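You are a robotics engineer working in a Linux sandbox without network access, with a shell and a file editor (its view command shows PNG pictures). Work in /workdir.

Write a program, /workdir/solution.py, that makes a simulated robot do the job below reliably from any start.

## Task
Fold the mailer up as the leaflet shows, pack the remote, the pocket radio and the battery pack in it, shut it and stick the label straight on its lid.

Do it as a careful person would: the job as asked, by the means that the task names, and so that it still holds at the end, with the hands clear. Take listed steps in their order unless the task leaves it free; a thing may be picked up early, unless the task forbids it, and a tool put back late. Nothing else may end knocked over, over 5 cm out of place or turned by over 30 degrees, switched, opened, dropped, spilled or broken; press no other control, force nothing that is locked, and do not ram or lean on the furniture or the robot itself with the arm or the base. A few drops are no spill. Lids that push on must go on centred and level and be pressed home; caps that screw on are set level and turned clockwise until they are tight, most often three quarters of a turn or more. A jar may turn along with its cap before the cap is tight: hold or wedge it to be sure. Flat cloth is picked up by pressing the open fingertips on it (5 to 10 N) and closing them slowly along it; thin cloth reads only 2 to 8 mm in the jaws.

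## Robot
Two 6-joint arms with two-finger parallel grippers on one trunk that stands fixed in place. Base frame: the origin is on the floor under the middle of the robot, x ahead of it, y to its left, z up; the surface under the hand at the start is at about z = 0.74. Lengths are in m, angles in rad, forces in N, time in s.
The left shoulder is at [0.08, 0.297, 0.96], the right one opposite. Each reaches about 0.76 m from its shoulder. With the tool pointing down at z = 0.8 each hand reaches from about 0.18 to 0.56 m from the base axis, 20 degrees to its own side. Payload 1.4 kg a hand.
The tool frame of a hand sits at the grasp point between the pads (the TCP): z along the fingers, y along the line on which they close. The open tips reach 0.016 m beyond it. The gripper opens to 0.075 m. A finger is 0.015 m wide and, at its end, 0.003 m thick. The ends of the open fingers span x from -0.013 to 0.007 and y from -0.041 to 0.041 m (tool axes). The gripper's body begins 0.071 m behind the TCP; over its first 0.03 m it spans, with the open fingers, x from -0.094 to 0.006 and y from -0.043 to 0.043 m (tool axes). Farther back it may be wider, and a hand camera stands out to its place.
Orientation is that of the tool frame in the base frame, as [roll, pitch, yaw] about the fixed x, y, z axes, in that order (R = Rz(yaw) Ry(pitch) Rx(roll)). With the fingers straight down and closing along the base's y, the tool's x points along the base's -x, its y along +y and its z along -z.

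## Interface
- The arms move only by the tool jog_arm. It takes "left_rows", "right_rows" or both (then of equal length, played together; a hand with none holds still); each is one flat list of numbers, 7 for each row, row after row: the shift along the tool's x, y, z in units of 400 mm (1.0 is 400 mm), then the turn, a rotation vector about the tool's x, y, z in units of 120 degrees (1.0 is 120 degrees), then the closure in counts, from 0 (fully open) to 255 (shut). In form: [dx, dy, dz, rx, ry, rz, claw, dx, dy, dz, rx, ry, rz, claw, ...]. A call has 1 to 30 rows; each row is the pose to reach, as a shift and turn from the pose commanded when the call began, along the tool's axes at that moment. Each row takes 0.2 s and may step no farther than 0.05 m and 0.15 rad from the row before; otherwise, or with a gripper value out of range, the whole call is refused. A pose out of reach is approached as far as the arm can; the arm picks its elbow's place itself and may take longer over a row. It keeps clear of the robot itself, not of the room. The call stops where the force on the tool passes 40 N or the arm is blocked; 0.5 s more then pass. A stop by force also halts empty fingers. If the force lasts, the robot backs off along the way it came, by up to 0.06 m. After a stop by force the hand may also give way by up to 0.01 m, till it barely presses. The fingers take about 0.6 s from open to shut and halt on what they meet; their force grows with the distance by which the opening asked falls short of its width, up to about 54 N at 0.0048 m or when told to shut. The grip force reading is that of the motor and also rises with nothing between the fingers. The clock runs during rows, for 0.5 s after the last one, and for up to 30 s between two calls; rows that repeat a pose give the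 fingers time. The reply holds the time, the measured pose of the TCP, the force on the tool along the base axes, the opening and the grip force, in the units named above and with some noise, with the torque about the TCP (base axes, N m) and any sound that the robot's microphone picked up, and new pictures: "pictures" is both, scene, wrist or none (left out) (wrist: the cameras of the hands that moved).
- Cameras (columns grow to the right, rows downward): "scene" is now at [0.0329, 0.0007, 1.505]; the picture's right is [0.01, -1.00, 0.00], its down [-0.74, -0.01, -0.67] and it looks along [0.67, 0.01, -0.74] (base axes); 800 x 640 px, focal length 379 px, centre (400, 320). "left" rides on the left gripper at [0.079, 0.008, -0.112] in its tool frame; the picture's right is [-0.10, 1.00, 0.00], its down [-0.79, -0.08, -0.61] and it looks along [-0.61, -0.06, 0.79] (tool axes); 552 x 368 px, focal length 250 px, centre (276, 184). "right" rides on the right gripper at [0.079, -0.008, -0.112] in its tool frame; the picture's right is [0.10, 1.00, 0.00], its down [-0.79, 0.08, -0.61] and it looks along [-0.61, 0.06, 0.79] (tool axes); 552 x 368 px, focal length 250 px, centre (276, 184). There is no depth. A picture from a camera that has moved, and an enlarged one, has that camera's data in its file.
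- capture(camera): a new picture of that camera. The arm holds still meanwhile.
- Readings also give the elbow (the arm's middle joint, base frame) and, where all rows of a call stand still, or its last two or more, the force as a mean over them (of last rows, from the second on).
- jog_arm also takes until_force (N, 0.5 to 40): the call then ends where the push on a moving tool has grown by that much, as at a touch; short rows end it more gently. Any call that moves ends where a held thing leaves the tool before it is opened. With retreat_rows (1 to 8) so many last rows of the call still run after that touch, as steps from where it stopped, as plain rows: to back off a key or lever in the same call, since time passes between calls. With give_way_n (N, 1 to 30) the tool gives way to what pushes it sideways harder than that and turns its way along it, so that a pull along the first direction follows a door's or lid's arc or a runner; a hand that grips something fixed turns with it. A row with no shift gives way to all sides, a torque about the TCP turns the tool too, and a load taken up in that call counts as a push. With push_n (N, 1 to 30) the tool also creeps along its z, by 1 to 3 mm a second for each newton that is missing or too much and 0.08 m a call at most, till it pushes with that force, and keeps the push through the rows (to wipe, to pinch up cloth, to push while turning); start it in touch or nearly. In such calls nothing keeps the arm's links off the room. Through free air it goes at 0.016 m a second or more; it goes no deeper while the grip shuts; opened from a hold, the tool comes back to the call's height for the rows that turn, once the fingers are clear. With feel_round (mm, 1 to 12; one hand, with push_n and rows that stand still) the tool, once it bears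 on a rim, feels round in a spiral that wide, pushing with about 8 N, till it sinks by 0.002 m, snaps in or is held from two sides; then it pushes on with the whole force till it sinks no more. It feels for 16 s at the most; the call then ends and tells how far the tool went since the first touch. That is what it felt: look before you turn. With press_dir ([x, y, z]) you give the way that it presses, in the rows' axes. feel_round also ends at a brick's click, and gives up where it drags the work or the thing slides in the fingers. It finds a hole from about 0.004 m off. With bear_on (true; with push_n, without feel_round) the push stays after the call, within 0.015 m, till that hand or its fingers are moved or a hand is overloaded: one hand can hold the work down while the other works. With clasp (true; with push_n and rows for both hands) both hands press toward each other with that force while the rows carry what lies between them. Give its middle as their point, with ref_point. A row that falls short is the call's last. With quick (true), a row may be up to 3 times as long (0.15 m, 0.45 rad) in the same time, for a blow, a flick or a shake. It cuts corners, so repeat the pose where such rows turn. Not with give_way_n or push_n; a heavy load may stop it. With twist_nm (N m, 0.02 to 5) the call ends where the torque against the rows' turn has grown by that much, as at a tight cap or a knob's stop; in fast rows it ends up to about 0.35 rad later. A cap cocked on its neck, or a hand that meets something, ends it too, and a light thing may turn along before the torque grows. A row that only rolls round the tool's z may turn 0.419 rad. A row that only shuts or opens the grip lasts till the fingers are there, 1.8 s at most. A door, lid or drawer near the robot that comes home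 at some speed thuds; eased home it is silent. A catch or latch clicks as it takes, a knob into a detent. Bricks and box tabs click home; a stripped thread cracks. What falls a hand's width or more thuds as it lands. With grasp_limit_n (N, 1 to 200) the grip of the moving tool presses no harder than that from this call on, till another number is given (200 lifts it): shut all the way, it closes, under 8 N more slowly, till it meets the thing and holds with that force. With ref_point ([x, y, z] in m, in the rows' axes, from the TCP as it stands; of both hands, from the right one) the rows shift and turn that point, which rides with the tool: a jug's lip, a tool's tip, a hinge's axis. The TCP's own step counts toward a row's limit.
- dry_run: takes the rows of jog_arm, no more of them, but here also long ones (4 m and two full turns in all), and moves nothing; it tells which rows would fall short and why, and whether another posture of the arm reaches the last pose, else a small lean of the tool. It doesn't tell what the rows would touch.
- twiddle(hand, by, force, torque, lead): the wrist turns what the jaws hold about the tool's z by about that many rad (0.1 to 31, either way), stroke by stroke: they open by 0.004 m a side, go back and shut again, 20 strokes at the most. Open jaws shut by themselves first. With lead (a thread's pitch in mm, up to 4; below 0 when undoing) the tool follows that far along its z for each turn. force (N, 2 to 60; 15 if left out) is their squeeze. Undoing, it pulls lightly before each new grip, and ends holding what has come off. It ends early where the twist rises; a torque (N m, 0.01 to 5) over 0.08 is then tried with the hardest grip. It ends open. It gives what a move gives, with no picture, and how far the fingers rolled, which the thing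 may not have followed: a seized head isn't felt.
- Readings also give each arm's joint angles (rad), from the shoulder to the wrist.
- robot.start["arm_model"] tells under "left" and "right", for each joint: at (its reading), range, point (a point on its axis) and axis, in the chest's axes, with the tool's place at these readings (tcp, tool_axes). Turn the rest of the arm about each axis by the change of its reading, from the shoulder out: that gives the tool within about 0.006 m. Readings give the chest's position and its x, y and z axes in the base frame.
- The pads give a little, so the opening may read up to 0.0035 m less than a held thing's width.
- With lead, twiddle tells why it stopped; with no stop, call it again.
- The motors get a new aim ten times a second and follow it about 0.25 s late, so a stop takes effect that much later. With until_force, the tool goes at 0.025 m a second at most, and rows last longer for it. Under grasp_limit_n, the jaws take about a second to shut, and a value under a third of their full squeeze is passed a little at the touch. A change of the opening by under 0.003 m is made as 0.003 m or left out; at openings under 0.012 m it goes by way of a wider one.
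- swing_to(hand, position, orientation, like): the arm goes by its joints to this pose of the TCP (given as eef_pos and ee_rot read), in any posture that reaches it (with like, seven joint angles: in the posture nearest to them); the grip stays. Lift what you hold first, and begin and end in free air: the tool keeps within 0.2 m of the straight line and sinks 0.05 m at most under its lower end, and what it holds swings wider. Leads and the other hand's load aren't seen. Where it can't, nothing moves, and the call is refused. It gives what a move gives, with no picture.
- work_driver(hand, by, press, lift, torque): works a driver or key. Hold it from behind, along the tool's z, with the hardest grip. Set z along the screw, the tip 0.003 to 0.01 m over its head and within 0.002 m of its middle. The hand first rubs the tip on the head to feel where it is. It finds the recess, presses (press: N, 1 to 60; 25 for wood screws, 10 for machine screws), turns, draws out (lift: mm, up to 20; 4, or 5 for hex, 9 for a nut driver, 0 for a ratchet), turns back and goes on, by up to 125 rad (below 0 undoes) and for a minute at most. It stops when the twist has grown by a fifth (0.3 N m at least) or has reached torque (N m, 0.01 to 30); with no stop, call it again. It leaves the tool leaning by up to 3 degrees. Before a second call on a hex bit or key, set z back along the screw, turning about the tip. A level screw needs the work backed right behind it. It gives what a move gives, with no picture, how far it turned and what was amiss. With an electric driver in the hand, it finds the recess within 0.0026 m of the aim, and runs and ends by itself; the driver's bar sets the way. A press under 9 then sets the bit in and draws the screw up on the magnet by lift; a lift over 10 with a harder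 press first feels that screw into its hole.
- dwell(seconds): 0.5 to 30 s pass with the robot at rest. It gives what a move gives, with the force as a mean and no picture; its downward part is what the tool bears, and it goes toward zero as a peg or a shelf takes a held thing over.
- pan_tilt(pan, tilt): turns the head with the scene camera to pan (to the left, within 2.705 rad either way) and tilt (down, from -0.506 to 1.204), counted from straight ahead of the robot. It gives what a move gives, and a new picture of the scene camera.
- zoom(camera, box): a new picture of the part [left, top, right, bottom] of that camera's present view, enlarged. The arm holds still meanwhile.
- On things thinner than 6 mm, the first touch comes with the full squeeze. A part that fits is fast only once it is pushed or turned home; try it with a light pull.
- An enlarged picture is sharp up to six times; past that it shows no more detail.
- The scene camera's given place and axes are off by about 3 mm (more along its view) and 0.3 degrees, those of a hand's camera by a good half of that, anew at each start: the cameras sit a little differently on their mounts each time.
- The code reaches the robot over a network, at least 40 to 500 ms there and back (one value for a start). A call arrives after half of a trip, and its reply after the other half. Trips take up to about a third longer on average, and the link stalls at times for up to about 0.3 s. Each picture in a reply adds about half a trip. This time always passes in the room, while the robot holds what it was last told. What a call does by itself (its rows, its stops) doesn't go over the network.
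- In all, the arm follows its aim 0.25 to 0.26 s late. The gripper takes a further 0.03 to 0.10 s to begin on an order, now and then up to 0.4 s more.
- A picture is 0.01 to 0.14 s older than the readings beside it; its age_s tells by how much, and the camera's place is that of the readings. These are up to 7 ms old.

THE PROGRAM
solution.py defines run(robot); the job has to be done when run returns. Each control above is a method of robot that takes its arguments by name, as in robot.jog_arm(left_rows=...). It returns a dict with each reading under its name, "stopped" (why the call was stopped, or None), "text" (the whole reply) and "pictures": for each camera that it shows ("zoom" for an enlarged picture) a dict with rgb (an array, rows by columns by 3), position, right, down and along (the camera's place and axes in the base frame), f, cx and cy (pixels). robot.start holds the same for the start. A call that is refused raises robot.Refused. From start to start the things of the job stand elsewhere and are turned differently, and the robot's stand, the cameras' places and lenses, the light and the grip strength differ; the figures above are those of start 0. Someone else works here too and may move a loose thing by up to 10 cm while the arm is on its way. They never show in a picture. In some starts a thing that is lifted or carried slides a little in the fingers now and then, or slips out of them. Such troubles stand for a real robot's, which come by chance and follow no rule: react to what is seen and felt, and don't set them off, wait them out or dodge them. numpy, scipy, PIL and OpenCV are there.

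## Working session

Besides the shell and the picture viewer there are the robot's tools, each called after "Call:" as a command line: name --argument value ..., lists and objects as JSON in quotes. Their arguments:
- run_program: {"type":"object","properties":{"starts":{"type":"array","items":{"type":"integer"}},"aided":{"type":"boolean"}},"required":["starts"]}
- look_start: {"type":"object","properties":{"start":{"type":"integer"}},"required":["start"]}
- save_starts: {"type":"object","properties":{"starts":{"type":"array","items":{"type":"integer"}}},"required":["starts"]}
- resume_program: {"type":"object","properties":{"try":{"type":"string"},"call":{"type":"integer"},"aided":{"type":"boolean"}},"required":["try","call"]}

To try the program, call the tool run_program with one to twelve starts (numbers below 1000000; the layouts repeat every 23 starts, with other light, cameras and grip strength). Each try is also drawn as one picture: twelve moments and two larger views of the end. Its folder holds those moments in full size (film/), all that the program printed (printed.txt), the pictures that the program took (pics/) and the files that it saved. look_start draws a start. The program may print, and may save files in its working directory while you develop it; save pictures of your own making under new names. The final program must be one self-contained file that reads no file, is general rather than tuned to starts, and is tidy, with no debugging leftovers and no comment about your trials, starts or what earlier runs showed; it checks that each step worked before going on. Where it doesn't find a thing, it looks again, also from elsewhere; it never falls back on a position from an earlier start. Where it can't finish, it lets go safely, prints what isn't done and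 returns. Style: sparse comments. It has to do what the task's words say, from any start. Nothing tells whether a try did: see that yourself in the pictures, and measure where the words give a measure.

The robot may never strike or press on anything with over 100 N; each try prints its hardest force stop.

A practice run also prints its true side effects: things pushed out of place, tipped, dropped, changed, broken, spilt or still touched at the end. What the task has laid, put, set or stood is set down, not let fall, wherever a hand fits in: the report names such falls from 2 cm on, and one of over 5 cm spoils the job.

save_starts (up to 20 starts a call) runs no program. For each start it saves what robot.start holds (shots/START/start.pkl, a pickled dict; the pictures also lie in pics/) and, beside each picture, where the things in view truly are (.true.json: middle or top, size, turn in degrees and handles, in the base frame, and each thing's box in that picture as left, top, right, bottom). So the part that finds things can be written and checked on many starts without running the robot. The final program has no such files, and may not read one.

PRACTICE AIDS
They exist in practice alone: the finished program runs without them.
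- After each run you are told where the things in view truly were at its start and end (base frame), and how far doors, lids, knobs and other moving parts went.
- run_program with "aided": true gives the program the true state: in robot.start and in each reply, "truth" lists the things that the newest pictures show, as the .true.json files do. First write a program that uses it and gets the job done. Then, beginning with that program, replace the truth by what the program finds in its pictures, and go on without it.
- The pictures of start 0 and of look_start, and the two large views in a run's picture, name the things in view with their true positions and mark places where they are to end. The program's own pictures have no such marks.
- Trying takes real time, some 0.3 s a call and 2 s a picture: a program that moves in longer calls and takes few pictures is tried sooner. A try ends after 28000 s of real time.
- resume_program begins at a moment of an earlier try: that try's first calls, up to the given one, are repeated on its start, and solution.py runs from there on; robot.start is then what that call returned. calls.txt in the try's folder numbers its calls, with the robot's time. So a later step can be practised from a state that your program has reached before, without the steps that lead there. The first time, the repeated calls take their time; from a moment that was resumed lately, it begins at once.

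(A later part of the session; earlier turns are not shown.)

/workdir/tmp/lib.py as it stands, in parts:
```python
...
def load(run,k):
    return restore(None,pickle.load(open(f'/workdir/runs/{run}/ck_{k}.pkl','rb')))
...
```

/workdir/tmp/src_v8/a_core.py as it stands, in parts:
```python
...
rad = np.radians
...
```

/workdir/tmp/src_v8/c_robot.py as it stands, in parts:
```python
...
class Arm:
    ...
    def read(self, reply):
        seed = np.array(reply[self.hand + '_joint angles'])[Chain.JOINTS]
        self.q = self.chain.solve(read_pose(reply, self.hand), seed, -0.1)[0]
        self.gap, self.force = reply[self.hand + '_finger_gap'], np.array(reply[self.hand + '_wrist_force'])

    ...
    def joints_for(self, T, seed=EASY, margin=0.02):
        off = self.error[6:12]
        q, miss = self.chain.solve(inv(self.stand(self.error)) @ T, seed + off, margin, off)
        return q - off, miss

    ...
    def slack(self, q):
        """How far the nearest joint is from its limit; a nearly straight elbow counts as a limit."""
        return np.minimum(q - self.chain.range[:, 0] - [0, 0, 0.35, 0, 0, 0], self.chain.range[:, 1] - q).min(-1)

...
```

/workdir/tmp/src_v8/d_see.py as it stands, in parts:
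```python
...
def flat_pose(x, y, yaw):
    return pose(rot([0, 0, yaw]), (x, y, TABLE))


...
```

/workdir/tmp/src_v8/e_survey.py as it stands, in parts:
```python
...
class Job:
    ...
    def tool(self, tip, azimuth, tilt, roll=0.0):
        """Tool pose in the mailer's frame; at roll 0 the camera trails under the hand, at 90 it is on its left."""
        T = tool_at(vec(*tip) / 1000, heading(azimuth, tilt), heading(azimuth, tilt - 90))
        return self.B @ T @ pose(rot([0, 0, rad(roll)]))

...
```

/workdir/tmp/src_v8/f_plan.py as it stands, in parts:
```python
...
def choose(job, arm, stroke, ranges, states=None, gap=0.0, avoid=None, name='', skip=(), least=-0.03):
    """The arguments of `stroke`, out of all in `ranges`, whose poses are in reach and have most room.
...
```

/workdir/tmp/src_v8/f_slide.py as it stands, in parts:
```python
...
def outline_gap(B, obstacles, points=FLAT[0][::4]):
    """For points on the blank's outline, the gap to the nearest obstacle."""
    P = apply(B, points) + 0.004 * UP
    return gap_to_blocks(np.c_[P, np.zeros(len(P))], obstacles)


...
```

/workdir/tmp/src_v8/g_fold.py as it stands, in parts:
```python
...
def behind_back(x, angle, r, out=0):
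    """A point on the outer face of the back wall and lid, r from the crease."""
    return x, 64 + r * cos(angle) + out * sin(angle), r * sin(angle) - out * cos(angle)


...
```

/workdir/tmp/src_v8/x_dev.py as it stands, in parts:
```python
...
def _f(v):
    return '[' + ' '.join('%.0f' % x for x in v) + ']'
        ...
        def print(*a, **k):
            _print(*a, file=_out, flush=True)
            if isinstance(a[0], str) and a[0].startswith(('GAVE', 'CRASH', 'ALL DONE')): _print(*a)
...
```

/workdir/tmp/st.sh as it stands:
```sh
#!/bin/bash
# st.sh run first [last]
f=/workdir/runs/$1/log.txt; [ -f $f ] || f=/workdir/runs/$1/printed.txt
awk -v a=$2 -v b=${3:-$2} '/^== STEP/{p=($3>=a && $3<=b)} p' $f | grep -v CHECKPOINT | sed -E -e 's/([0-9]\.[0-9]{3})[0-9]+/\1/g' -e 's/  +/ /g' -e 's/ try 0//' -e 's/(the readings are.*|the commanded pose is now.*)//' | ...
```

```bash
cd /workdir; for d in runs/06[012]_start*; do n=$(basename $d); W=200 tmp/st.sh $n 2 3 | awk -v n=$n '/LOOK/{ if (match($0,/front:[-0-9]+\/[-0-9nan]+/)) f=substr($0,RSTART,RLENGTH); if (s && match($0,/back:[-0-9]+\/[-0-9nan]+/)) {print n, f0, s, u, substr($0,RSTART,RLENGTH); s=""} } /seesaw/{f0=f; match($0,/\(.*/); s=substr($0,RSTART)} / under /{match($0,/\[[^]]*\]/); u=substr($0,RSTART,RLENGTH)}'; done; sed -n '/^def crease_front/,/^def behind_back/p' src/g_fold.py
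```

```text
061_start24 front:21/22 (412 132 -96 t11) front=11 [-102 222 53] back:41/40
061_start25 front:23/24 (401 0 -89 t12) front=12 [-101 214 45] back:46/45
061_start28 front:19/20 (420 -8 -84 t10) front=10 [-100 217 52] back:46/45
061_start30 front:20/22 (422 -5 -87 t11) front=11 [-100 218 52] back:45/45
061_start32 front:25/26 (438 6 -89 t14) front=14 [-104 218 54] back:45/44
061_start35 front:22/24 (492 6 -89 t13) front=13 [-102 222 53] back:42/42
061_start38 front:17/18 (508 25 -85 t10) front=10 [-102 222 51] back:44/44
061_start39 front:18/18 (385 107 -91 t10) front=10 [-102 217 42] back:44/43
061_start42 front:24/26 (430 3 -88 t14) front=13 [-98 213 50] back:45/44
062_start47 front:21/21 (395 135 -95 t12) front=12 [-102 222 53] back:43/42
062_start50 front:16/18 (407 67 -92 t10) front=10 [-102 217 46] back:44/44
062_start54 front:17/19 (408 -1 -88 t10) front=10 [-102 213 42] back:45/44
062_start56 front:26/26 (416 -5 -88 t13) front=12 [-99 215 58] back:45/44
062_start57 front:19/19 (454 -6 -84 t11) front=10 [-102 217 50] back:46/44
062_start60 front:17/18 (437 -8 -92 t10) front=10 [-101 223 53] back:44/42
062_start62 front:18/18 (399 125 -93 t2) front=2 [-106 223 49] back:1/-0
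062_start62 front:25/26 (404 126 -94 t2) front=2 [-101 214 49] back:1/-0
062_start62 front:28/29 (403 124 -93 t2) front=2 [-100 211 46] back:2/0
062_start62 front:28/29 (396 123 -93 t4) front=4 [-108 222 40] back:42/40
062_start63 front:21/22 (395 -4 -91 t11) front=11 [-101 215 43] back:45/44
062_start64 front:29/30 (402 -4 -88 t14) front=14 [-103 214 57] back:46/45
062_start65 front:21/22 (457 2 -84 t12) front=12 [-101 215 50] back:-0/nan
062_start65 front:21/22 (429 5 -88 t12) front=12 [-100 216 47] back:46/45
062_start66 front:22/23 (392 4 -90 t12) front=11 [-100 214 49] back:46/45
062_start67 front:20/22 (398 -4 -87 t3) front=2 [-101 216 51] back:0/0
062_start67 front:29/30 (403 -4 -87 t2) front=2 [-102 213 57] back:1/0
062_start67 front:32/34 (389 -3 -88 t17) front=17 [-102 212 59] back:46/45
def crease_front(job):
    """One finger presses the base while the other draws the front wall's edge up."""
    bot, arm = job.bot, job.left if job.B[1, 3] > 0.04 else job.right
    s, edge = side_of(job, arm)[0], front_edge(job.angles['front'])[0]
    # Leaning inward the pad bites a flat edge best; leaning outward the wrist turns farther.
    lean = 22 if job.angles['front'] > 5 else (22, -10, 22, 0)[job.tries % 4]

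    def pinch(x, y, z, tilt, gap=None):
        return by_corner(job, inward(job, arm, (0, 0, 0), 90, tilt, -90), gap or arm.gap, (s * x, y, z), s * lean)

    def near_pad():
        return apply(inv(job.B) @ arm.now, [0, -np.sign(arm.now[:3, 1] @ job.way(0, 1, 0)) * arm.gap / 2, TIP]) * [1000 * s, 1000, 1000]

    def follow_pad():
        job.B = shifted(job.B, job.way(0, near_pad()[1] - edge, 0) / 1000)

    def turned(angle):
        return hinge(job.at(0, -64, 1.5), job.way(-1, 0, 0), rad(angle)) @ pinch(x, edge, 0, 3)

    def lifted(angle):
        return arm.pressing(turned(angle), job.way(0, 2, -20), job.at(s * x, -60, 3))
    go(job, other(job, arm), rest_pose(other(job, arm)))
    go(job, arm, pinch(30, -137, 35, 8, gap=0.075), OPEN)
    bot.move({arm: pinch(30, -137, 6, 8)})
    bot.settle({arm: pinch(30, -137, 6, 8)}, 0.002, 1)
    bot.move({arm: arm.pressing(pinch(30, -137, 0, 8), -1.5 * UP, job.at(s * 30, -137, 0))}, speed=0.04, rest=1)
    say(job, arm, f'down {lean} {near_pad()}')
    for ahead in (3, 8, 13, 18):
        bot.move({arm: arm.pressing(pinch(38 + ahead, edge + ahead, 0, 8), job.way(1.5 * s, 1.5, -1.5), job.at(s * 41, edge, 0))}, speed=0.04)
        if near_pad()[1] > edge + 1.5:
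            break
    follow_pad()
    x = near_pad()[0]
    bot.move({arm: [arm.pressing(pinch(x, edge, 0, 3), job.way(0, 0.5, -4)), lifted(0)]}, speed=0.06, grasp_limit_n=28)
    bot.move({arm: (lifted(0), claw_for(0.065))}, rest=2)
    say(job, arm, f'squeezed {arm.gap} {bot.reply[arm.hand + "_gripper_force"]} {near_pad()}')
    follow_pad()
    last = next((a for a in range(48, 22, -2) if arm.slack(arm.joints_for(turned(a), arm.q, -0.3)[0]) > 0.1), 22)
    rows = list(zip((7, *np.linspace(14, last, 6)), (0.062, 0.059, *[0.057] * 5)))
    for part in (rows[:3], rows[3:5], rows[5:]):
        bot.move({arm: [(lifted(angle), claw_for(gap)) for angle, gap in part]}, speed=0.07, heed_slips=True)
        say(job, arm, f'lifted {part[-1][0]:.0f} {arm.gap} {bot.reply[arm.hand + "_gripper_force"]} {near_pad()}')
        if bot.reply['stopped'] or arm.gap < 0.058:
            break
    bot.wait(4)
    say(job, arm, f'waited {arm.gap}')
    bot.move({arm: (shifted(arm.now, 0.002 * UP), claw_for(0.057))})
    bot.grip({arm: OPEN}, grasp_limit_n=200)
    bot.move({arm: [shifted(arm.aim, job.way(0, -0.012, 0.015)), pinch(x, -150, 70, 0)]})
    job.look(front=26)


def need_front_crease(job):
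    if job.angles['front'] < 12:
        crease_front(job)
    if job.angles['front'] < 9:
        raise Trouble('the front wall lies flat')


def behind_back(x, angle, r, out=0):
```

```bash
cd /workdir; cat > tmp/d3.py <<'E'
exec(open('tmp/lib.py').read())
job=load('062_start62',5); left=job.left
print(job.B[:3,3], job.angles, job.stations['near'][:3,3])
start, deeper = job.angles['back'] - 12, np.clip(job.angles['wingL'] - 10, 0, 22)
slopes = np.maximum((start, start + 22, 82, 105, 135, 128, 128), start + 12 * np.arange(7).clip(0, 3))
def at(k,*v): return np.interp(k,range(7),v)
def radius(k): return at(k, 140, 145, 185, 210, 200, 130, 56)
def tip(k, turn, tilt, roll, angle=None):
    point = behind_back(at(k, deeper - 118, deeper - 104, -60, -58, -55, -40, -25), angle or at(k, *slopes), radius(k), 3)
    azimuth = at(k, 22, 15, 0, -8, -15, -20, -25) + turn * np.clip(k / 2 - 0.7, 0, 1)
    return job.tool(point, azimuth, at(k, 58, 60, 60, tilt - 2, tilt - 12, 38, 30), at(k, -90, -90, *[roll] * 5))
ks, after = np.arange(0, 6.1, 0.5), ((6, 153), (6, 140), (5.5, 125), (4.8, 110), (3.6, 95), (2.6, 82))
for o in ((0,58,-90),(8,50,-60),(16,58,-30)):
    q,miss=left.joints_for(np.array([tip(k,*o) for k in ks]+[tip(k,*o,a) for k,a in after]))
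    print(o,_f(miss*1e3),_f(left.slack(q)*100))
print(q.round(2)); print(left.chain.range)
E
python3 tmp/d3.py
```

```text
[0.3972 0.1273 0.74  ] {'front': np.float64(78.69348520953945), 'back': np.float64(40.4195448320499), 'lid': np.float64(-1.0202898026690694), 'flap': np.float64(-0.5374673318695612), 'fearL': np.float64(-1.3310381516404253), 'bearL': np.float64(-2.128430584541783), 'wingL': np.float64(10.748852149119449), 'outerL': np.float64(-0.4609051369326111), 'topL': np.float64(0.007582789398699213), 'innerL': np.float64(0.29405683475501204), 'fearR': np.float64(-0.7861568957080003), 'bearR': np.float64(-1.022784358183208), 'wingR': np.float64(0.5811699186287608), 'outerR': np.float64(0.5846786851059061), 'topR': np.float64(0.45066880094357264), 'innerR': np.float64(0.47194805697287423)} [0.39 0.13 0.74]
(0, 58, -90) [13 17 16 30 58 129 86 8 0 0 0 0 0 0 0 0 25 123 104] [-33 -19 -19 -26 -20 -31 2 2 20 20 18 20 18 31 25 17 2 -33 -33]
(8, 50, -60) [13 17 16 55 81 27 0 0 0 0 0 0 0 0 0 0 0 61 43] [-33 -19 -19 7 -26 2 4 23 39 38 35 36 36 47 42 34 15 2 -18]
(16, 58, -30) [13 17 16 57 0 0 0 0 0 0 0 0 0 0 0 0 0 0 13] [-33 -19 -19 6 4 14 22 39 51 52 52 54 54 65 59 52 35 12 2]
[[-0.15  1.65  0.05  1.29  0.56  0.26]
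 [-0.14  1.54  0.19  1.34  0.53  0.17]
 [-0.13  1.5   0.19  1.47  0.51  0.06]
 [-0.07  1.25  0.45  1.47  0.51 -0.58]
 [-0.03  0.96  0.83  1.5   0.51 -1.13]
 [-0.02  0.75  1.14  1.4   0.54 -1.12]
 [-0.02  0.55  1.41  1.32  0.58 -1.12]
 [-0.    0.37  1.73  1.14  0.66 -1.08]
 [ 0.04  0.29  1.94  1.03  0.75 -1.11]
 [ 0.1   0.43  1.8   1.01  0.82 -1.09]
 [ 0.15  0.57  1.65  1.01  0.89 -1.08]
 [ 0.2   0.7   1.54  0.99  0.96 -1.07]
 [ 0.24  0.83  1.4   0.99  1.03 -1.07]
 [ 0.24  0.81  1.53  0.89  1.03 -1.07]
 [ 0.24  0.81  1.47  0.94  1.03 -1.07]
 [ 0.2   0.71  1.51  1.01  0.96 -1.07]
 [ 0.13  0.64  1.41  1.19  0.86 -1.08]
 [ 0.02  0.7   1.12  1.41  0.68 -1.06]
 [-0.01  0.97  0.73  1.52  0.55 -1.1 ]]
[[-2.5831  3.0194]
 [-1.5359  2.0595]
 [ 0.0349  3.0543]
 [-1.5359  1.5359]
 [ 0.0349  3.1067]
 [-2.0595  2.0595]]
```

```bash
cd /workdir; cat src/f_slide.py; sed -n 100,160p src/e_survey.py; sed -n '/^def carry/,/^def front_edge/p' src/g_fold.py; W=200 tmp/st.sh 062_start67 3 | grep -E "LOOK|slid"; W=200 tmp/st.sh 062_start65 3 | head -20; grep -h -A1 "STEP 1 " runs/062_start6[2571]/log.txt
```

```text
# ---------------------------------------------------------------- laying the blank straight
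def station(job, y, margin=0.1):
    """The mailer's pose square before the robot, its middle at least `margin` from the table's edge."""
    return flat_pose(max(0.39, job.low[0] + margin), y, -np.pi / 2)


def outline_gap(B, obstacles, points=FLAT[0][::4]):
    """For points on the blank's outline, the gap to the nearest obstacle."""
    P = apply(B, points) + 0.004 * UP
    return gap_to_blocks(np.c_[P, np.zeros(len(P))], obstacles)


def work_place(job):
    """Where the blank is folded: as far left as the feeder asks, and short of the leaflet."""
    def clear(y):
        return all(outline_gap(station(job, y, margin), [job.things['feeder']]).min() > room for margin, room in ((0.145, 0.045), (0.1, 0.03)))
    B = station(job, next(filter(clear, np.linspace(0, 0.2, 21)), 0.2), 0.145)
    nearer = np.clip(0.03 - outline_gap(B, [job.things['leaflet']]).min(), 0, min(0.008, B[0, 3] - job.low[0] - 0.145))
    return shifted(B, vec(-nearer, 0, 0))


def slide_route(job, goal):
    """Poses of the blank from here to the goal that keep clear of what must stay in place."""
    obstacles = FIXED[1:] + [job.things[n] for n in ('feeder', 'leaflet', 'wall')]
    turn = wrap(yaw_of(goal) - yaw_of(job.B))
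    n = int(max(abs(turn) / rad(8), apart(job.B, goal)[0] / 0.03)) + 2
    straight, yaws = np.linspace(job.B[:2, 3], goal[:2, 3], n + 1), yaw_of(job.B) + np.linspace(0, turn, n + 1)

    def poses(x):
        return [flat_pose(*p, yaw) for p, yaw in zip(straight + np.pad(x.reshape(-1, 2), ((1, 1), (0, 0))), yaws)]

    def misfit(x):
        lack = [np.linalg.norm(np.maximum(0.025 - outline_gap(B, obstacles), 0)) for B in poses(x)[1:-1]]
        return np.r_[lack, 0.5 * np.diff(np.pad(x.reshape(-1, 2), ((1, 1), (0, 0))), axis=0).ravel()]
    return poses(least_squares(misfit, np.zeros(2 * n - 2), max_nfev=15).x)


def pointing(arm, tip):
    """A pose that points down at the tip, leaning as the arm's reach asks."""
    azimuth, reach = azimuth_from(arm, tip), np.linalg.norm((tip - arm.chain.point[0])[:2])
    tilt = max(0.0, 250 * (reach - 0.43))
    return tool_at(tip, heading(azimuth, tilt), heading(azimuth, tilt - 90))


def inner_points(angles):
    """Points well inside the blank's outline, on the panels that lie flat."""
    grid = np.stack(np.meshgrid(np.arange(-0.22, 0.23, 0.02), np.arange(-0.1, 0.3, 0.02)), -1).reshape(-1, 2)
    grid = grid[np.any([inside(PANELS[name][3], grid) for name, T in panel_frames(np.eye(4), angles).items() if T[2, 2] > cos(8)], 0)]
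    grid = np.c_[grid, np.zeros(len(grid))]
    return grid[np.linalg.norm(grid[:, None] - FLAT[0], axis=2).min(1) > 0.024]


def slide_grips(job, route):
    """Two points of the blank by which the hands can take it farthest along the route, and how far."""
    grid = inner_points(job.angles)
    P = np.array([apply(B, grid) for B in route])
    free = gap_to_blocks(np.concatenate([P + 0.07 * UP, np.full(P.shape[:2] + (1,), 0.075)], 2), [job.things['feeder']]) > 0
    reach = [np.linalg.norm((P - a.chain.point[0])[..., :2], axis=2) for a in job.bot.arms]
    good = [free & (r < 0.52) & (P[..., 0] > max(0.29, job.low[0] + 0.025)) & (a.side * P[..., 1] > -0.06) for a, r in zip(job.bot.arms, reach)]
    steps = np.cumprod(good[0][:, :, None] & good[1][:, None] & (P[:, :, None, 1] - P[:, None, :, 1] > 0.17), 0).sum(0)
    span = np.minimum(np.linalg.norm(grid[:, None] - grid, axis=2), 0.34)
    i, j = np.unravel_index(np.argmax(steps + 10 * span - 10 * (reach[0].max(0)[:, None] + reach[1].max(0)).clip(0.86)), steps.shape)
    if steps[i, j] < 2:
        raise Trouble('the hands cannot slide the mailer')
    return dict(zip(job.bot.arms, grid[[i, j]] + CARD * UP)), route[:steps[i, j]]


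def slide_blank(job, goal):
    """Both hands press lightly on the blank and take it to the goal, stroke by stroke."""
    bot = job.bot

    def press(arm, tip, force, along=vec(0, 0, 0)):
        return arm.pressing(pointing(arm, tip), force * (0.5 * along - UP))
    for _ in range(12):
        if near_to(job.B, goal, 0.012, 3.5):
            return
        grips, route = slide_grips(job, slide_route(job, goal)[:7])
        print('slide', {a.hand: g for a, g in grips.items()}, len(route), route[-1][:2, 3], np.degrees(yaw_of(route[-1])))
        ways = {a: np.array([apply(B, g) for B in route]) for a, g in grips.items()}
        # The card creeps under the fingertips, so they go a little farther than it is to.
        ways = {a: np.vstack([P, P[-1] + (P[-1] - P[-2]) * min(1, 0.006 / (np.linalg.norm(P[-1] - P[-2]) + 1e-6))]) for a, P in ways.items()}
        go_both(job, {a: (pointing(a, P[0] + 0.025 * UP), SHUT) for a, P in ways.items()})
        bot.move({a: [press(a, P[0] + 0.005 * UP, 0), press(a, P[0], 6)] for a, P in ways.items()}, speed=0.08)
        for a in ways: say(job, a, 'down')
        bot.move({a: [press(a, p, 6, d / (np.linalg.norm(d) + 0.001)) for p, d in zip(P, np.diff(P, axis=0, prepend=[2 * P[0] - P[1]]))]
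                  for a, P in ways.items()}, speed=0.08)
        for a in ways: say(job, a, f'slid lag {(ways[a][-1] - a.tip) * 1e3}')
        bot.move({a: [press(a, a.tip, 1), pointing(a, a.tip + 0.03 * UP)] for a in ways})
        job.B = blend(job.B, route[-1], 0.9)
        job.look()
    raise Trouble('the mailer could not be laid straight')
            sight = self.sight(arm, view, (36, 28, 20, 12, 8, 5, 3) if len(arm.sights) < 2 else (12, 8, 5, 3), (0.2, 0.03))
            if sight:
                arm.sights.append(sight)
                arm.calibrate()
        arm.fingertips, arm.table = find_fingertips(arm, views), table_tint(views)
        misfit = arm.calibrate()
        print(arm.hand, len(arm.sights), len(arm.fingertips), 'rms', misfit.std(), 'base', arm.error[:6] * 1e3, np.degrees(arm.error[6:]), 'cam', (inv(arm.mount) @ arm.camera)[:3, 3] * 1e3)
        if len(arm.sights) < 4:
            raise Trouble(f'the {arm.hand} hand camera did not see the mailer')

    def measure_room(self):
        """The table's edges, the wall at its right end, and the leaflet."""
        view = self.bot.overview()
        self.low, self.high = find_table(view, robot_mask(view, self.bot.arms))
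        self.things['wall'] = pose(p=(0.5, self.low[1] - 1.01, 1)), vec(1, 1, 1)
        self.things['leaflet'] = find_leaflet(view) or (pose(p=(1.78, 0, 1)), vec(1, 1, 1))

    def get_ready(self):
        self.survey()
        self.measure_room()
        for name in ('label', *PACKING):
            self.search(name)
        for arm in self.bot.arms:
            B = self.B
            self.learn_arm(arm)
            self.park(arm)
            self.look()
            if not near_to(B, self.B, 0.004, 1.2):
                raise Trouble('the mailer has moved')
            self.B = B

    def note(self, name, F):
        """Keep a thing's place, and the block that the hands must avoid."""
        if name == 'label':
            F = F @ pose(rot([0, 0, np.pi * (F[0, 1] < 0)]))
            self.things['feeder'] = F @ pose(p=(0, 0.027, -FEEDER[2] / 2)), FEEDER / 2
        else:
            self.things[name] = F @ pose(p=SIZES[name] * UP / 2), SIZES[name] / 2
        self.places[name] = F
        return F

    def spot(self, view, name, near=None, z=None):
        """Find a thing in a picture: anywhere on the table, or near a place."""
        low, high = self.low, np.minimum(self.high, [0.85, 1])
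        if near is not None:
            low, high = np.maximum(low, near[:2] - 0.17), np.minimum(high, near[:2] + 0.17)
        shun = [self.things[n] for n in ('leaflet', 'feeder')[:1 + (name != 'label')] if n in self.things and self.things[n][1][0] < 0.5]
        z = z or TABLE + FEEDER[2] * (name == 'label')
        return find_thing(view, robot_mask(view, self.bot.arms, 6), name, low, high, shun, z)

    def free_view(self):
        for arm in self.bot.arms:
            if arm is not self.holder and apart(arm.now, rest_pose(arm))[0] > 0.05:
                go(self, arm, rest_pose(arm))

    def search(self, name):
        """Look for a thing from above; failing that with the hands away, and then by a hand camera."""
        bot, arm = self.bot, self.right if name == 'label' else self.left
        middle = vec(0.48, 0.3 * arm.side, TABLE)

        def views():
def carry(job, arm, goal):
    """A hand takes the box to a new place and presses it down there."""
    for _ in range(3):
        if near_to(job.B, goal, 0.015, 3.5):
            return
        hold_with(job, arm)
        job.free_view()
        step = goal @ inv(job.B)
        way = [shifted(T, 0.008 * UP) for T in (arm.held, step @ arm.held)]
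        arm.held, job.B = step @ arm.held, goal
        job.bot.move({arm: way + [arm.held]}, speed=0.1)
        if arm.gap < 0.0005:
            raise Trouble('the mailer slipped out of the fingers')
        job.bot.move({arm: arm.pressing(arm.held, -14 * UP)}, speed=0.1)
        say(job, arm, 'carried')
        job.look()


# ---------------------------------------------------------------- folding
def front_edge(angle):
107 LOOK18 share 0.90 at [395 1 -87] moved [1 1 -0] err [-3 4 -0] back:0/0 | 
125 LOOK19 share 0.89 at [399 1 -87] moved [3 -0 0] err [-4 5 0] front:29/30 | front=30
137 LOOK20 share 0.91 at [400 1 -87] moved [0 1 -0] err [-3 4 -0] back:1/0 | 
slide {'left': array([-0.14 , -0.06 , 0.003]), 'right': array([ 0.2 , -0.02 , 0.003])} 3 [0.382 0. ] -90.0
141 slid lag [ 5.039 -1.296 0.493] l [-144 -69 3] aim [-143 -52 -4] F [1 -4 3] (388 -3 -88) 
141 slid lag [-0.515 0.199 -0.228] r [199 -41 3] aim [199 -28 -4] F [1 -5 7] (388 -3 -88) 
143 LOOK21 share 0.90 at [384 2 -88] moved [1 1 2] err [-4 5 -0] | 
161 LOOK22 share 0.89 at [389 1 -88] moved [1 -1 0] err [-3 4 0] front:32/34 | front=34
173 LOOK23 share 0.88 at [389 2 -88] moved [1 1 -0] err [-4 4 -0] back:46/45 | back=45 wingL=10 lid=1
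== STEP 3 crease the back wall
 choose the lid l [20.0, 0.4] room 5 slack 0.45
116 seesaw r [31 -115 3] aim [32 -121 -9] F [-2 4 5] (457 2 -84 t12) front=12
118 under l [-101 215 50] aim [-103 217 52] F [0 3 -0] (459 2 -84 t7) wingL=3 front=18
 choose a place to hold the mailer r [0.0, 25.0, 140.0, 45.0, -60.0] room 14 slack 0.79
 ! 120 jog_arm ['stopped in row 9 (right hand): the arm was blocked; 
crease the back wall: a hand met something
130 LOOK17 share 0.88 at [453 3 -79] moved [-15 4 5] err [9 -3 -0] back:-0/nan | 
slide {'left': array([-0.14 , -0.06 , 0.003]), 'right': array([ 0.2 , -0.02 , 0.003])} 4 [0.436 0. ] -90.000
133 down l [-142 -65 2] aim [-145 -67 -7] F [2 2 4] (444 6 -79) 
133 down r [198 -23 2] aim [200 -29 -12] F [-0 0 7] (444 6 -79) 
134 slid lag [ 3.204 -4.694 1.020] l [-157 -49 2] aim [-163 -44 -6] F [5 0 2] (431 5 -88) 
134 slid lag [-4.363 -3.879 -0.280] r [188 -75 3] aim [189 -105 -9] F [0 4 5] (431 5 -88) 
136 LOOK18 share 0.90 at [439 2 -88] moved [2 2 1] err [9 -3 -0] | 
 choose the lid l [20.0, 0.4] room 6 slack 0.42
139 seesaw r [30 -115 2] aim [33 -119 -8] F [-1 1 7] (429 5 -88 t12) front=12
141 under l [-100 216 47] aim [-103 218 48] F [-1 2 -2] (430 5 -88 t6) front=18
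 choose a place to hold the mailer r [0.0, 25.0, 140.0, 45.0, -60.0] room 16 slack 0.89
143 hold r [-1 20 2] aim [46 -43 -68] F [0 -0 13] (431 6 -88) wingL=10 back=8 lid=3
144 lifted l [-99 25 171] aim [-94 17 175] F [0 -6 -1] (431 6 -88) back=94 wingL=16 lid=7
== STEP 1 lay the mailer straight
places [0.382 0.13 ] [0.39 0.13] [0.39 0.17] [0.39 0.08]
--
== STEP 1 lay the mailer straight
places [0.436 0.   ] [0.391 0.   ] [0.391 0.04 ] [0.391 0.05 ]
--
== STEP 1 lay the mailer straight
places [0.382 0.   ] [0.39 0.  ] [0.39 0.06] [0.39 0.05]
```

```bash
cd /workdir; for i in $(seq 0 22); do echo "$i $(grep -h -m1 places /tmp/fake/$i.txt)"; done; cat tmp/fake2.py | head -80; cat > tmp/d4.py <<'E'
exec(open('tmp/lib.py').read())
for run in ('062_start62','062_start67','062_start47','062_start63','062_start66'):
    job=load(run,3)
    print(run, job.B[:2,3], job.low, outline_gap(job.B,[job.things['leaflet']]).min(), outline_gap(job.stations['work'],[job.things['leaflet']]).min(), job.things['leaflet'][0][:2,3])
E
python3 tmp/d4.py
```

```text
0 places [0.39 0.03] [0.39 0.03] [0.39 0.19] [0.39 0.05]
1 places [0.39 0.13] [0.39 0.13] [0.39 0.23] [0.39 0.14]
2 places [0.382 0.   ] [0.39 0.  ] [0.39 0.06] [0.39 0.05]
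3 places [0.39 0.  ] [0.39 0.  ] [0.39 0.1 ] [0.39 0.05]
4 places [0.3887 0.06  ] [0.39 0.06] [0.39 0.14] [0.39 0.05]
5 places [0.39 0.  ] [0.39 0.  ] [0.39 0.04] [0.39 0.05]
6 places [0.424 0.   ] [0.39 0.  ] [0.39 0.06] [0.39 0.05]
7 places [0.39 0.  ] [0.39 0.  ] [0.39 0.06] [0.39 0.05]
8 places [0.39 0.01] [0.39 0.01] [0.39 0.09] [0.39 0.05]
9 places [0.427 0.   ] [0.39 0.  ] [0.39 0.08] [0.39 0.05]
10 places [0.39 0.  ] [0.39 0.  ] [0.39 0.08] [0.39 0.05]
11 places [0.424 0.   ] [0.39 0.  ] [0.39 0.02] [0.39 0.05]
12 places [0.475 0.   ] [0.43 0.  ] [0.43 0.  ] [0.43 0.05]
13 places [0.382 0.   ] [0.39 0.  ] [0.39 0.  ] [0.39 0.05]
14 places [0.424 0.   ] [0.39 0.  ] [0.39 0.  ] [0.39 0.05]
15 places [0.487 0.03 ] [0.442 0.03 ] [0.442 0.19 ] [0.442 0.05 ]
16 places [0.382 0.12 ] [0.39 0.12] [0.39 0.16] [0.39 0.07]
17 places [0.39 0.  ] [0.39 0.  ] [0.39 0.12] [0.39 0.05]
18 places [0.382 0.   ] [0.39 0.  ] [0.39 0.06] [0.39 0.05]
19 places [0.421 0.   ] [0.39 0.  ] [0.39 0.04] [0.39 0.05]
20 places [0.39 0.  ] [0.39 0.  ] [0.39 0.12] [0.39 0.05]
21 places [0.382 0.   ] [0.39 0.  ] [0.39 0.06] [0.39 0.05]
22 places [0.3837 0.06  ] [0.39 0.06] [0.39 0.22] [0.39 0.06]
"""kinematic dry run of the whole job:  python3 tmp/fake2.py START [first last]"""
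import sys,os,pickle,glob,numpy as np,time
exec(''.join(open(f).read() for f in sorted(glob.glob('/workdir/src/[a-x]_*.py'))))
os.makedirs('/tmp/fake',exist_ok=True); os.chdir('/tmp/fake')
N=int(sys.argv[1])
class Refused(Exception): pass
class Fake:
    Refused=Refused
    def __init__(s):
        s.start=pickle.load(open(f'/workdir/shots/{N}/start.pkl','rb')); s.arms={h:Arm(s.start,h) for h in HANDS}
        s.order={h:a.order.copy() for h,a in s.arms.items()}; s.q={h:a.q.copy() for h,a in s.arms.items()}; s.claw={h:0 for h in HANDS}; s.t=0; s.n=0; s.pics=0
    def reply(s,dt):
        s.t+=dt+0.3; r=dict(clock=s.t,stopped=None,text='',pictures={})
        for h in HANDS:
            T=s.arms[h].chain.frames(s.q[h])[0]
            r[h+'_eef_pos']=T[:3,3].tolist(); r[h+'_ee_rot']=Rotation.from_matrix(T[:3,:3]).as_euler('xyz').tolist()
            r[h+'_joint angles']=np.insert(s.q[h],2,0).tolist(); r[h+'_finger_gap']=max(0.002,round(0.075*(1-s.claw[h]/255),4)); r[h+'_wrist_force']=[0,0,0]; r[h+'_gripper_force']=0
        for k in ('scene','zoom','left','right'): r['pictures'][k]=s.start['pictures']['scene']
        return r
    def check(s):
        A,B=(s.arms[h].balls(s.q[h],0.075*(1-s.claw[h]/255)) for h in HANDS)
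        jm=min(np.minimum(s.q[h]-a.chain.range[:,0],a.chain.range[:,1]-s.q[h]).min() for h,a in s.arms.items())
        T=[job.things[n] for n in ('feeder','leaflet','wall') if n in job.things]
        for h,X in zip(HANDS,(A,B)):
            g=gap_to_blocks(X,FIXED[1:])
            if g.min()<-0.006 and os.environ.get('V'): print('     STAND',s.n,h,g.argmin(),(X[g.argmin()]*1e3).round(),'tip',(apply(s.arms[h].true(s.q[h]),[0,0,TIP])*1e3).round())
            if T:
                g=gap_to_blocks(X,T)
                if g.min()<-0.006 and os.environ.get('V'): print('     THING',s.n,h,g.argmin(),(X[g.argmin()]*1e3).round(),'%.0f'%(g.min()*1e3),'tip',(apply(s.arms[h].true(s.q[h]),[0,0,TIP])*1e3).round())
        return [jm*1e2,1e3*gap_to_balls(A,B).min(),1e3*gap_to_blocks(np.vstack([A,B]),FIXED[1:]).min(),1e3*gap_to_blocks(np.vstack([A,B]),T).min() if T else 99]
    def jog_arm(s,**k):
        s.n+=1; rows={h:np.reshape(k[h+'_rows'],(-1,7)) for h in HANDS if h+'_rows' in k}; n=len(next(iter(rows.values()))); assert n<=30
        O=dict(s.order); C=[]
        for i in range(n):
            for h,r in rows.items():
                T=O[h]@pose(rot(r[i,3:6]*rad(120)),r[i,:3]*0.4); d,a=apart(T,s.order[h])
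                if d>0.05 or a>0.15: print('   FAKE refused step',h,i,d,a)
                s.order[h]=T; s.q[h],m=s.arms[h].chain.solve(T,s.q[h]); s.claw[h]=r[i,6]
                if m>0.002: print('   FAKE miss',h,i,m)
            if i%2==0 or i==n-1: C.append(s.check())
        c=np.min(C,0)
        if c[0]<1.5 or c[1:].min()<2: print('   call',s.n,'rows',n,list(rows),'joint %.0f arms %.0f stand %.0f things %.0f'%tuple(c),'<<<<<<')
        return s.reply(0.2*n+0.5)
    def __getattr__(s,name):
        if name.startswith('_'): raise AttributeError
        def f(**k): s.n+=1; return s.reply(k.get('seconds',0))
        return f
d=pickle.load(open(f'/workdir/runs/{"048" if N<12 else "057"}_start{N}/survey.pkl','rb'))
TR={t['name'].replace('pocket ',''):t for w in d['views'].values() for t in w['truth'] or []}
def get_ready(job):
    job.park(); job.B=d['B']; w=d['views']['all']; v=View.__new__(View); v.__dict__.update(w['view']); v.table=table_tint([v])
    job.bot.overview=lambda *a: v
    job.measure_room()
    for n in SIZES: job.note(n,shifted(flat_pose(*TR[n]['centre'][:2],rad(TR[n]['yaw'])),0.075*UP*(n=='label')))
    print('low',job.low,'high',job.high)
def look(job,failed=None,**e):
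    job.angles.update(e); job.bot.robot.pics+=1; job.bot.clicks=2
    if 'last_goal' in globals() and last_goal is not None: pass
Job.get_ready=get_ready; Job.look=look
def search(job,n): return job.note(n,job.places[n])
Job.search=search; Job.spot=lambda job,view,name,near=None,z=None: label_goal(job) if z else None
find_thing=lambda *a,**k: None
holds=lambda arm,name: True
robot_mask=lambda *a: 0
audit_thing=lab=peek=say=checkpoint=lambda *a,**k: None
_sd=set_down
def set_down(job,name,goal,*a):
    _sd(job,name,goal,*a); job.places[name]=flat_pose(*goal[:2,3],yaw_of(goal)); print('  SET',name,goal[:2,3])
def seek_in_box(job,name): job.note(name,job.places[name]); return True
_dn=draw_near
def draw_near(job,name):
    _dn(job,name); F=job.places[name]; job.places[name]=flat_pose(*(F[:2,3]-0.035*unit((F[:3,3]-job.left.chain.point[0])[:2])),yaw_of(F)); print('  DREW',name)
_ins=insist
def insist(job,what,place,holder,action,least):
    bring(job,place,holder); action[0](job,*action[1:])
_tw=twist
def twist(job,arm,panel,*a):
    h=other(job,arm); b=h.balls(h.joints_for(h.held,h.q)[0],0)
    print('  FAKE holder vs',panel,'%.0f'%(1e3*min(gap_to_blocks(b,panel_blocks(job.B,{**job.angles,'lid':l,panel:x},[n for n in PANELS if n not in (panel,'lid')])).min() for x in range(0,110,10) for l in (0,4))))
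    _tw(job,arm,panel,*a)
062_start62 [0.3964 0.1308] [ 0.228 -0.619] 5.1438736981865296e-05 0.01441045953547028 [0.8285 0.0805]
062_start67 [0.3938 0.0001] [ 0.201 -0.721] -0.003999999999999976 0.002809491878155601 [ 0.8099 -0.2038]
062_start47 [0.3973 0.1326] [ 0.234 -0.577] 0.0558970894404264 0.0649463563310009 [0.876  0.0976]
062_start63 [ 0.3975 -0.0038] [ 0.201 -0.679] 0.019907928552468895 0.03000000000000011 [ 0.831  -0.0245]
062_start66 [ 0.4006 -0.0031] [ 0.24  -0.682] 0.05124158943962648 0.061626550037056915 [ 0.8718 -0.134 ]
```

```bash
cd /workdir; cat > tmp/d3.py <<'E'
exec(open('tmp/lib.py').read())
job=load('062_start62',5); left=job.left
def test(x,y,yaw,back,wing,ranges,verbose=False):
    job.B=flat_pose(x,y,rad(yaw)); job.angles.update(back=back,wingL=wing)
    start, deeper = back - 12, np.clip(wing - 10, 0, 22)
    slopes = np.maximum((start, start + 22, 82, 105, 135, 128, 128), start + 12 * np.arange(7).clip(0, 3))
    def at(k,*v): return np.interp(k,range(7),v)
    def radius(k,short): return at(k, 140-short, 145-short, 185-short, 210, 200, 130, 56)
    def tip(k, turn, tilt, roll, short, angle=None):
        point = behind_back(at(k, deeper - 118, deeper - 104, -60, -58, -55, -40, -25), angle or at(k, *slopes), radius(k,short), 3)
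        azimuth = at(k, 22, 15, 0, -8, -15, -20, -25) + turn * np.clip(k / 2 - 0.7, 0, 1)+AZ*short*at(k,1,1,1,0,0,0,0)
        return job.tool(point, azimuth, at(k, 58, 60, 60, tilt - 2, tilt - 12, 38, 30), at(k, -90, -90, *[roll] * 5))
    ks, after = np.arange(0, 6.1, 0.5), ((6, 153), (6, 140), (5.5, 125), (4.8, 110), (3.6, 95), (2.6, 82))
    states = [{'back': max(start + 12, at(k, *slopes) + 3)} for k in ks] + [{'back': min(angle + 6, 153)} for _, angle in after]
    if verbose:
        for o in verbose:
            q,miss=left.joints_for(np.array([tip(k,*o) for k in ks]+[tip(k,*o,a) for k,a in after]))
            print(o,_f(miss*1e3),_f(left.slack(q)*100))
    print(x,y,yaw,back,wing,end=' ')
    try: choose(job, left, lambda *o: [tip(k, *o) for k in ks] + [tip(k, *o, angle) for k, angle in after], ranges, states, name='the lid')
    except Trouble as t: print(t)
job.things={}
AZ=0.4
for y in (0,0.06,0.135):
  for x in (0.385,0.40,0.415):
    for yaw,back in ((-90,44),(-95,40)):
        test(x,y,yaw,back,10,((0, 8, -8, 16, 24), (58, 50, 65), (-90, -60, -120, -30),(0,12,24)))
test(0.397,0.127,-94,40,10,((0,),(58,),(-90,),(0,)),[(16,58,-30,12),(16,58,-30,24),(24,50,-60,24)])
E
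time python3 tmp/d3.py
```

```text
0.385 0 -90 44 10   choose the lid l [8.0, 58.0, -60.0, 0.0] room -8 slack 0.41 wingL:-8@2/fin9 flap:-0@4/fin9
0.385 0 -95 40 10   choose the lid l [16.0, 58.0, -60.0, 0.0] room -8 slack 0.44 wingL:-8@2/fin9 flap:-1@4/fin6
0.4 0 -90 44 10   choose the lid l [8.0, 58.0, -60.0, 0.0] room -8 slack 0.34 wingL:-8@2/fin9 flap:-0@4/fin9
0.4 0 -95 40 10   choose the lid l [8.0, 58.0, -30.0, 0.0] room -8 slack 0.20 wingL:-8@2/fin9 flap:-3@4/fin11
0.415 0 -90 44 10   choose the lid l [8.0, 58.0, -60.0, 0.0] room -8 slack 0.24 wingL:-8@2/fin9 flap:-0@4/fin9
0.415 0 -95 40 10   choose the lid l [16.0, 58.0, -30.0, 12.0] room -11 slack 0.41 wingL:-11@3/fin12 flap:-4@4/fin8 lid:-3@4/fin6
0.385 0.06 -90 44 10   choose the lid l [8.0, 58.0, -60.0, 0.0] room -8 slack 0.26 wingL:-8@2/fin9 flap:-0@4/fin9
0.385 0.06 -95 40 10   choose the lid l [16.0, 58.0, -60.0, 0.0] room -8 slack 0.29 wingL:-8@2/fin9 flap:-1@4/fin6
0.4 0.06 -90 44 10   choose the lid l [16.0, 58.0, -60.0, 0.0] room -8 slack 0.44 wingL:-8@2/fin9 flap:-1@4/fin6
0.4 0.06 -95 40 10   choose the lid l [24.0, 58.0, -30.0, 0.0] room -8 slack 0.10 wingL:-8@2/fin9 flap:-3@4/fin11
0.415 0.06 -90 44 10   choose the lid l [16.0, 58.0, -60.0, 0.0] room -8 slack 0.36 wingL:-8@2/fin9 flap:-1@4/fin6
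0.415 0.06 -95 40 10   choose the lid l [16.0, 58.0, -30.0, 12.0] room -11 slack 0.27 wingL:-11@3/fin12 flap:-4@4/fin8 lid:-3@4/fin6
0.385 0.135 -90 44 10   choose the lid l [16.0, 58.0, -60.0, 0.0] room -8 slack 0.18 wingL:-8@2/fin9 flap:-1@4/fin6
0.385 0.135 -95 40 10   choose the lid l [24.0, 58.0, -30.0, 12.0] room -11 slack 0.34 wingL:-11@3/fin12 flap:-5@4/fin8 lid:-3@4/fin6
0.4 0.135 -90 44 10   choose the lid l [16.0, 58.0, -60.0, 0.0] room -8 slack 0.11 wingL:-8@2/fin9 flap:-1@4/fin6
0.4 0.135 -95 40 10   choose the lid l [24.0, 58.0, -30.0, 12.0] room -11 slack 0.25 wingL:-11@3/fin12 flap:-5@4/fin8 lid:-3@4/fin6
0.415 0.135 -90 44 10   choose the lid l [16.0, 58.0, -30.0, 12.0] room -10 slack 0.21 wingL:-10@3/fin12 flap:-4@4/fin8 lid:-3@4/fin6
0.415 0.135 -95 40 10   choose the lid l [24.0, 58.0, -120.0, 24.0] room -12 slack 0.31 wingL:-12@4/fin15 lid:-5@4/fin9 flap:-2@5/fin6
(16, 58, -30, 12) [0 0 0 0 0 0 0 0 0 0 0 0 0 0 0 0 0 0 0] [50 47 48 35 39 31 27 43 55 56 55 57 57 67 62 55 38 17 16]
(16, 58, -30, 24) [0 0 0 0 0 0 0 0 0 0 0 0 0 0 0 0 0 0 0] [58 54 51 49 49 42 27 43 55 56 55 57 57 67 62 55 38 17 27]
(24, 50, -60, 24) [0 0 0 0 0 0 0 0 0 0 0 0 0 0 0 0 0 0 0] [58 54 51 49 49 52 42 57 67 67 67 67 64 75 69 65 50 31 38]
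0.397 0.127 -94 40 10 the left arm cannot reach the lid
real	0m9.349s
user	0m9.436s
sys	0m0.084s
```

```bash
cd /workdir; for d in runs/06[12]_start*; do n=$(basename $d); awk -v n=$n '/^== STEP/{s=$3} /^ ! .*(limit|blocked|out of reach)/{print n, "step", s, substr($0,1,130)} ' $d/log.txt; done | grep -vE "062_start(47 step 15|54 step 5)" | head -50; W=180 tmp/st.sh 062_start63 1 3 | grep -B6 -A2 "met something" | head -50;  W=180 tmp/st.sh 062_start54 1 | grep -B6 -A2 "met something"
```

```text
99 down r [199 -23 2] aim [203 -23 -5] F [0 -1 7] (401 2 -106) 
100 slid lag [-2.819 3.283 0.446] l [-106 -109 3] aim [-104 -131 -6] F [-1 5 4] (395 -2 -94) 
100 slid lag [ 3.977 -0.681 0.583] r [203 27 2] aim [201 44 -4] F [1 -6 5] (395 -2 -94) 
102 LOOK21 share 0.87 at [395 -2 -94] moved [6 -2 -3] err [-1 -0 -0] | 
slide {'left': array([-0.14 , -0.06 , 0.003]), 'right': array([ 0.2 , -0.02 , 0.003])} 3 [0.388 0. ] -90.0
 ! 105 jog_arm ['stopped in row 3 (left hand): the force on the tool passed its limit at 40 N (
lay the mailer straight: a hand met something
114 LOOK22 share 0.89 at [395 -5 -94] moved [-0 -3 1] err [0 -1 0] | 
places [0.388 0. ] [0.39 0. ] [0.39 0.12] [0.39 0.05]
--
131 lifted 48 0.059 14.2 [ 41.25 -105.122 46.664] r [42 -84 26] aim [63 -64 -35] F [-1 -8 18] (398 -3 -91) front=46
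132 waited 0.059 r [42 -84 26] aim [63 -64 -35] F [-2 -3 18] (398 -3 -91) 
136 LOOK24 share 0.91 at [398 -4 -91] moved [1 -1 1] err [-0 -1 0] front:21/22 | front=22
== STEP 3 crease the back wall
 choose the lid l [20.0, 0.4] room 6 slack 0.42
 ! 139 jog_arm ['stopped in row 4 (right hand): the force on the tool passed its limit at 40 N (
crease the back wall: a hand met something
148 LOOK25 share 0.89 at [396 -4 -91] moved [-1 -1 -0] err [0 -0 0] back:-0/nan | 
 choose the lid l [20.0, 0.4] room 6 slack 0.42
36 set radio 0.053 l [-45 -327 2] aim [-47 -325 2] F [-0 -0 0] (468 80 -149) 
40 THING8 radio [342 378 0] true [339 382 749 -179 0] 
slide {'left': array([-0.12 , -0.1 , 0.003]), 'right': array([0.2 , 0.02 , 0.003])} 7 [0.416 0.025] -109.587
43 down l [-117 -100 4] aim [-112 -109 -16] F [-7 6 6] (468 80 -149) 
43 down r [204 20 2] aim [204 22 -9] F [-1 0 6] (468 80 -149) 
 ! 44 jog_arm ['stopped in row 15 (right hand): the force on the tool passed its limit at 40 N (
lay the mailer straight: a hand met something
53 LOOK9 share 0.06 unclear at [440 53 -140] moved [-29 -23 8] err [8 3 -13] | 
54 LOOK10 try 1 share 0.88 at [434 46 -127] moved [-35 -30 22] err [2 -4 -0] | 
```

```bash
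cd /workdir; for d in runs/06[12]_start*; do n=$(basename $d); awk -v n=$n '/^== STEP/{s=$3} /^ *! .*(limit|blocked|out of reach)/{print n, "step", s, substr($0,1,130)} ' $d/log.txt; done | grep -vE "062_start(47 step 15|54 step 5)" | head -50; sed -n 223,252p src/c_robot.py; grep -h "hardest" runs/062_start*/printed.txt | head
```

```text
061_start24 step 5   ! 272 jog_arm ['stopped in row 17 (right hand): the force on the tool passed its limit at 40 N (the readings are from after the 
061_start25 step 3   ! 134 jog_arm ['stopped in row 4 (right hand): the force on the tool passed its limit at 40 N (the readings are from after the s
061_start27 step 1   ! 49 jog_arm ['stopped in row 3 (right hand): the force on the tool passed its limit at 40 N (the readings are from after the st
061_start27 step 2   ! 100 jog_arm ['stopped in row 1 (left hand): the force on the tool passed its limit at 40 N (the readings are from after the st
061_start28 step 14   ! 325 jog_arm ['left hand out of reach, approached as far as the arm can: row 3 (row 3: the arm would meet the other arm; short 
061_start30 step 1   ! 73 jog_arm ['stopped in row 3 (left hand): the force on the tool passed its limit at 40 N (the readings are from after the sto
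061_start30 step 1   ! 85 jog_arm ['stopped in row 3 (right hand): the force on the tool passed its limit at 40 N (the readings are from after the st
061_start34 step 2   ! 94 jog_arm ['stopped in row 2 (right hand): the force on the tool passed its limit at 40 N (the readings are from after the st
061_start35 step 25   ! 500 jog_arm ['stopped in row 2 (right hand): the arm was blocked; the commanded pose is now the measured one']
061_start35 step 26   ! 559 jog_arm ['stopped in row 4 (right hand): the force on the tool passed its limit at 40 N (the readings are from after the s
061_start37 step 1   ! 88 jog_arm ['stopped in row 13 (left hand): the force on the tool passed its limit at 40 N (the readings are from after the st
061_start37 step 2   ! 146 jog_arm ['stopped in row 1 (right hand): the force on the tool passed its limit at 40 N (the readings are from after the s
061_start38 step 26   ! 535 jog_arm ['stopped in row 12 (right hand): the force on the tool passed its limit at 40 N (the readings are from after the 
061_start42 step 4   ! 137 jog_arm ['left hand out of reach, approached as far as the arm can: row 4 (row 4: the arm would meet the other arm; short 
061_start42 step 15   ! 343 jog_arm ['stopped in row 4 (left hand): the force on the tool passed its limit at 41 N (the readings are from after the st
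061_start42 step 15   ! 364 jog_arm ['stopped in row 5 (left hand): the force on the tool passed its limit at 41 N (the readings are from after the st
061_start42 step 15   ! 389 jog_arm ['stopped in row 4 (left hand): the force on the tool passed its limit at 42 N (the readings are from after the st
061_start42 step 18   ! 471 jog_arm ['stopped in row 1 (left hand): the force on the tool passed its limit at 40 N (the readings are from after the st
062_start50 step 15   ! 307 jog_arm ["left hand out of reach, approached as far as the arm can: row 1 (row 1: the arm can't take that pose from this p
062_start50 step 15   ! 312 jog_arm ["left hand out of reach, approached as far as the arm can: row 1 (row 1: the arm can't take that pose from this p
062_start50 step 25   ! 506 jog_arm ['left hand out of reach, approached as far as the arm can: row 6 (row 6: the arm would meet the other arm; short 
062_start54 step 1   ! 44 jog_arm ['stopped in row 15 (right hand): the force on the tool passed its limit at 40 N (the readings are from after the s
062_start54 step 3   ! 92 jog_arm ['stopped in row 4 (right hand): the force on the tool passed its limit at 40 N (the readings are from after the st
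062_start60 step 25   ! 467 jog_arm ['left hand out of reach, approached as far as the arm can: row 4 (row 4: the arm would meet the other arm; short 
062_start63 step 1   ! 105 jog_arm ['stopped in row 3 (left hand): the force on the tool passed its limit at 40 N (the readings are from after the st
062_start63 step 3   ! 139 jog_arm ['stopped in row 4 (right hand): the force on the tool passed its limit at 40 N (the readings are from after the s
062_start63 step 25   ! 631 jog_arm ['left hand out of reach, approached as far as the arm can: row 7 (row 7: the arm would meet the other arm; short 
062_start65 step 3   ! 120 jog_arm ['stopped in row 9 (right hand): the arm was blocked; the commanded pose is now the measured one']
062_start65 step 4   ! 154 jog_arm ['left hand out of reach, approached as far as the arm can: row 5 (row 5: the arm would meet the other arm; short 
062_start65 step 15   ! 340 jog_arm ['stopped in row 1 (left hand): the force on the tool passed its limit at 40 N (the readings are from after the st
    def call(self, name, **args):
        self.calls += 1
        self.reply = getattr(self.robot, name)(**args)
        self.odd(name)
        self.clicks += sum(line.count('click') for line in self.reply['text'].split('\n') if line.startswith('heard'))
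        if 'left_eef_pos' in self.reply:
            for arm in self.arms:
                arm.read(self.reply)
        return self.reply

    def odd(self, name):
        lines = [l for l in self.reply['text'].split('\n') if l and not l.startswith(('clock', 'left_', 'right_', 'chest', 'head pan', 'left joints', 'right joints', 'stops so far', 'taken', 'hardest press')) and 'cx and cy' not in l]
        if lines:
            print('  !', self.calls, name, lines)

    def swing(self, arm, q):
        """Command a posture outright: rows are relative, and one that falls short leaves the commanded pose unknown."""
        P = arm.chain.frames(q)[0]
        try:
            self.call('swing_to', hand=arm.hand, position=P[:3, 3].tolist(), orientation=Rotation.from_matrix(P[:3, :3]).as_euler('xyz').tolist(),
                      like=np.insert(q, 2, 0).tolist())
            arm.aim_q, arm.order, arm.lead, arm.adrift = q, P, np.zeros(6), False
        except self.robot.Refused:
            arm.adrift = True

    def turn_head(self, target):
        d = target - self.head.T[:3, 3]
        tilt = min(1.2, np.arctan2(-d[2], np.hypot(d[0], d[1])))
        self.head = View(self.call('pan_tilt', pan=float(np.arctan2(d[1], d[0])), tilt=float(tilt))['pictures']['scene'])
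        return self.head
```

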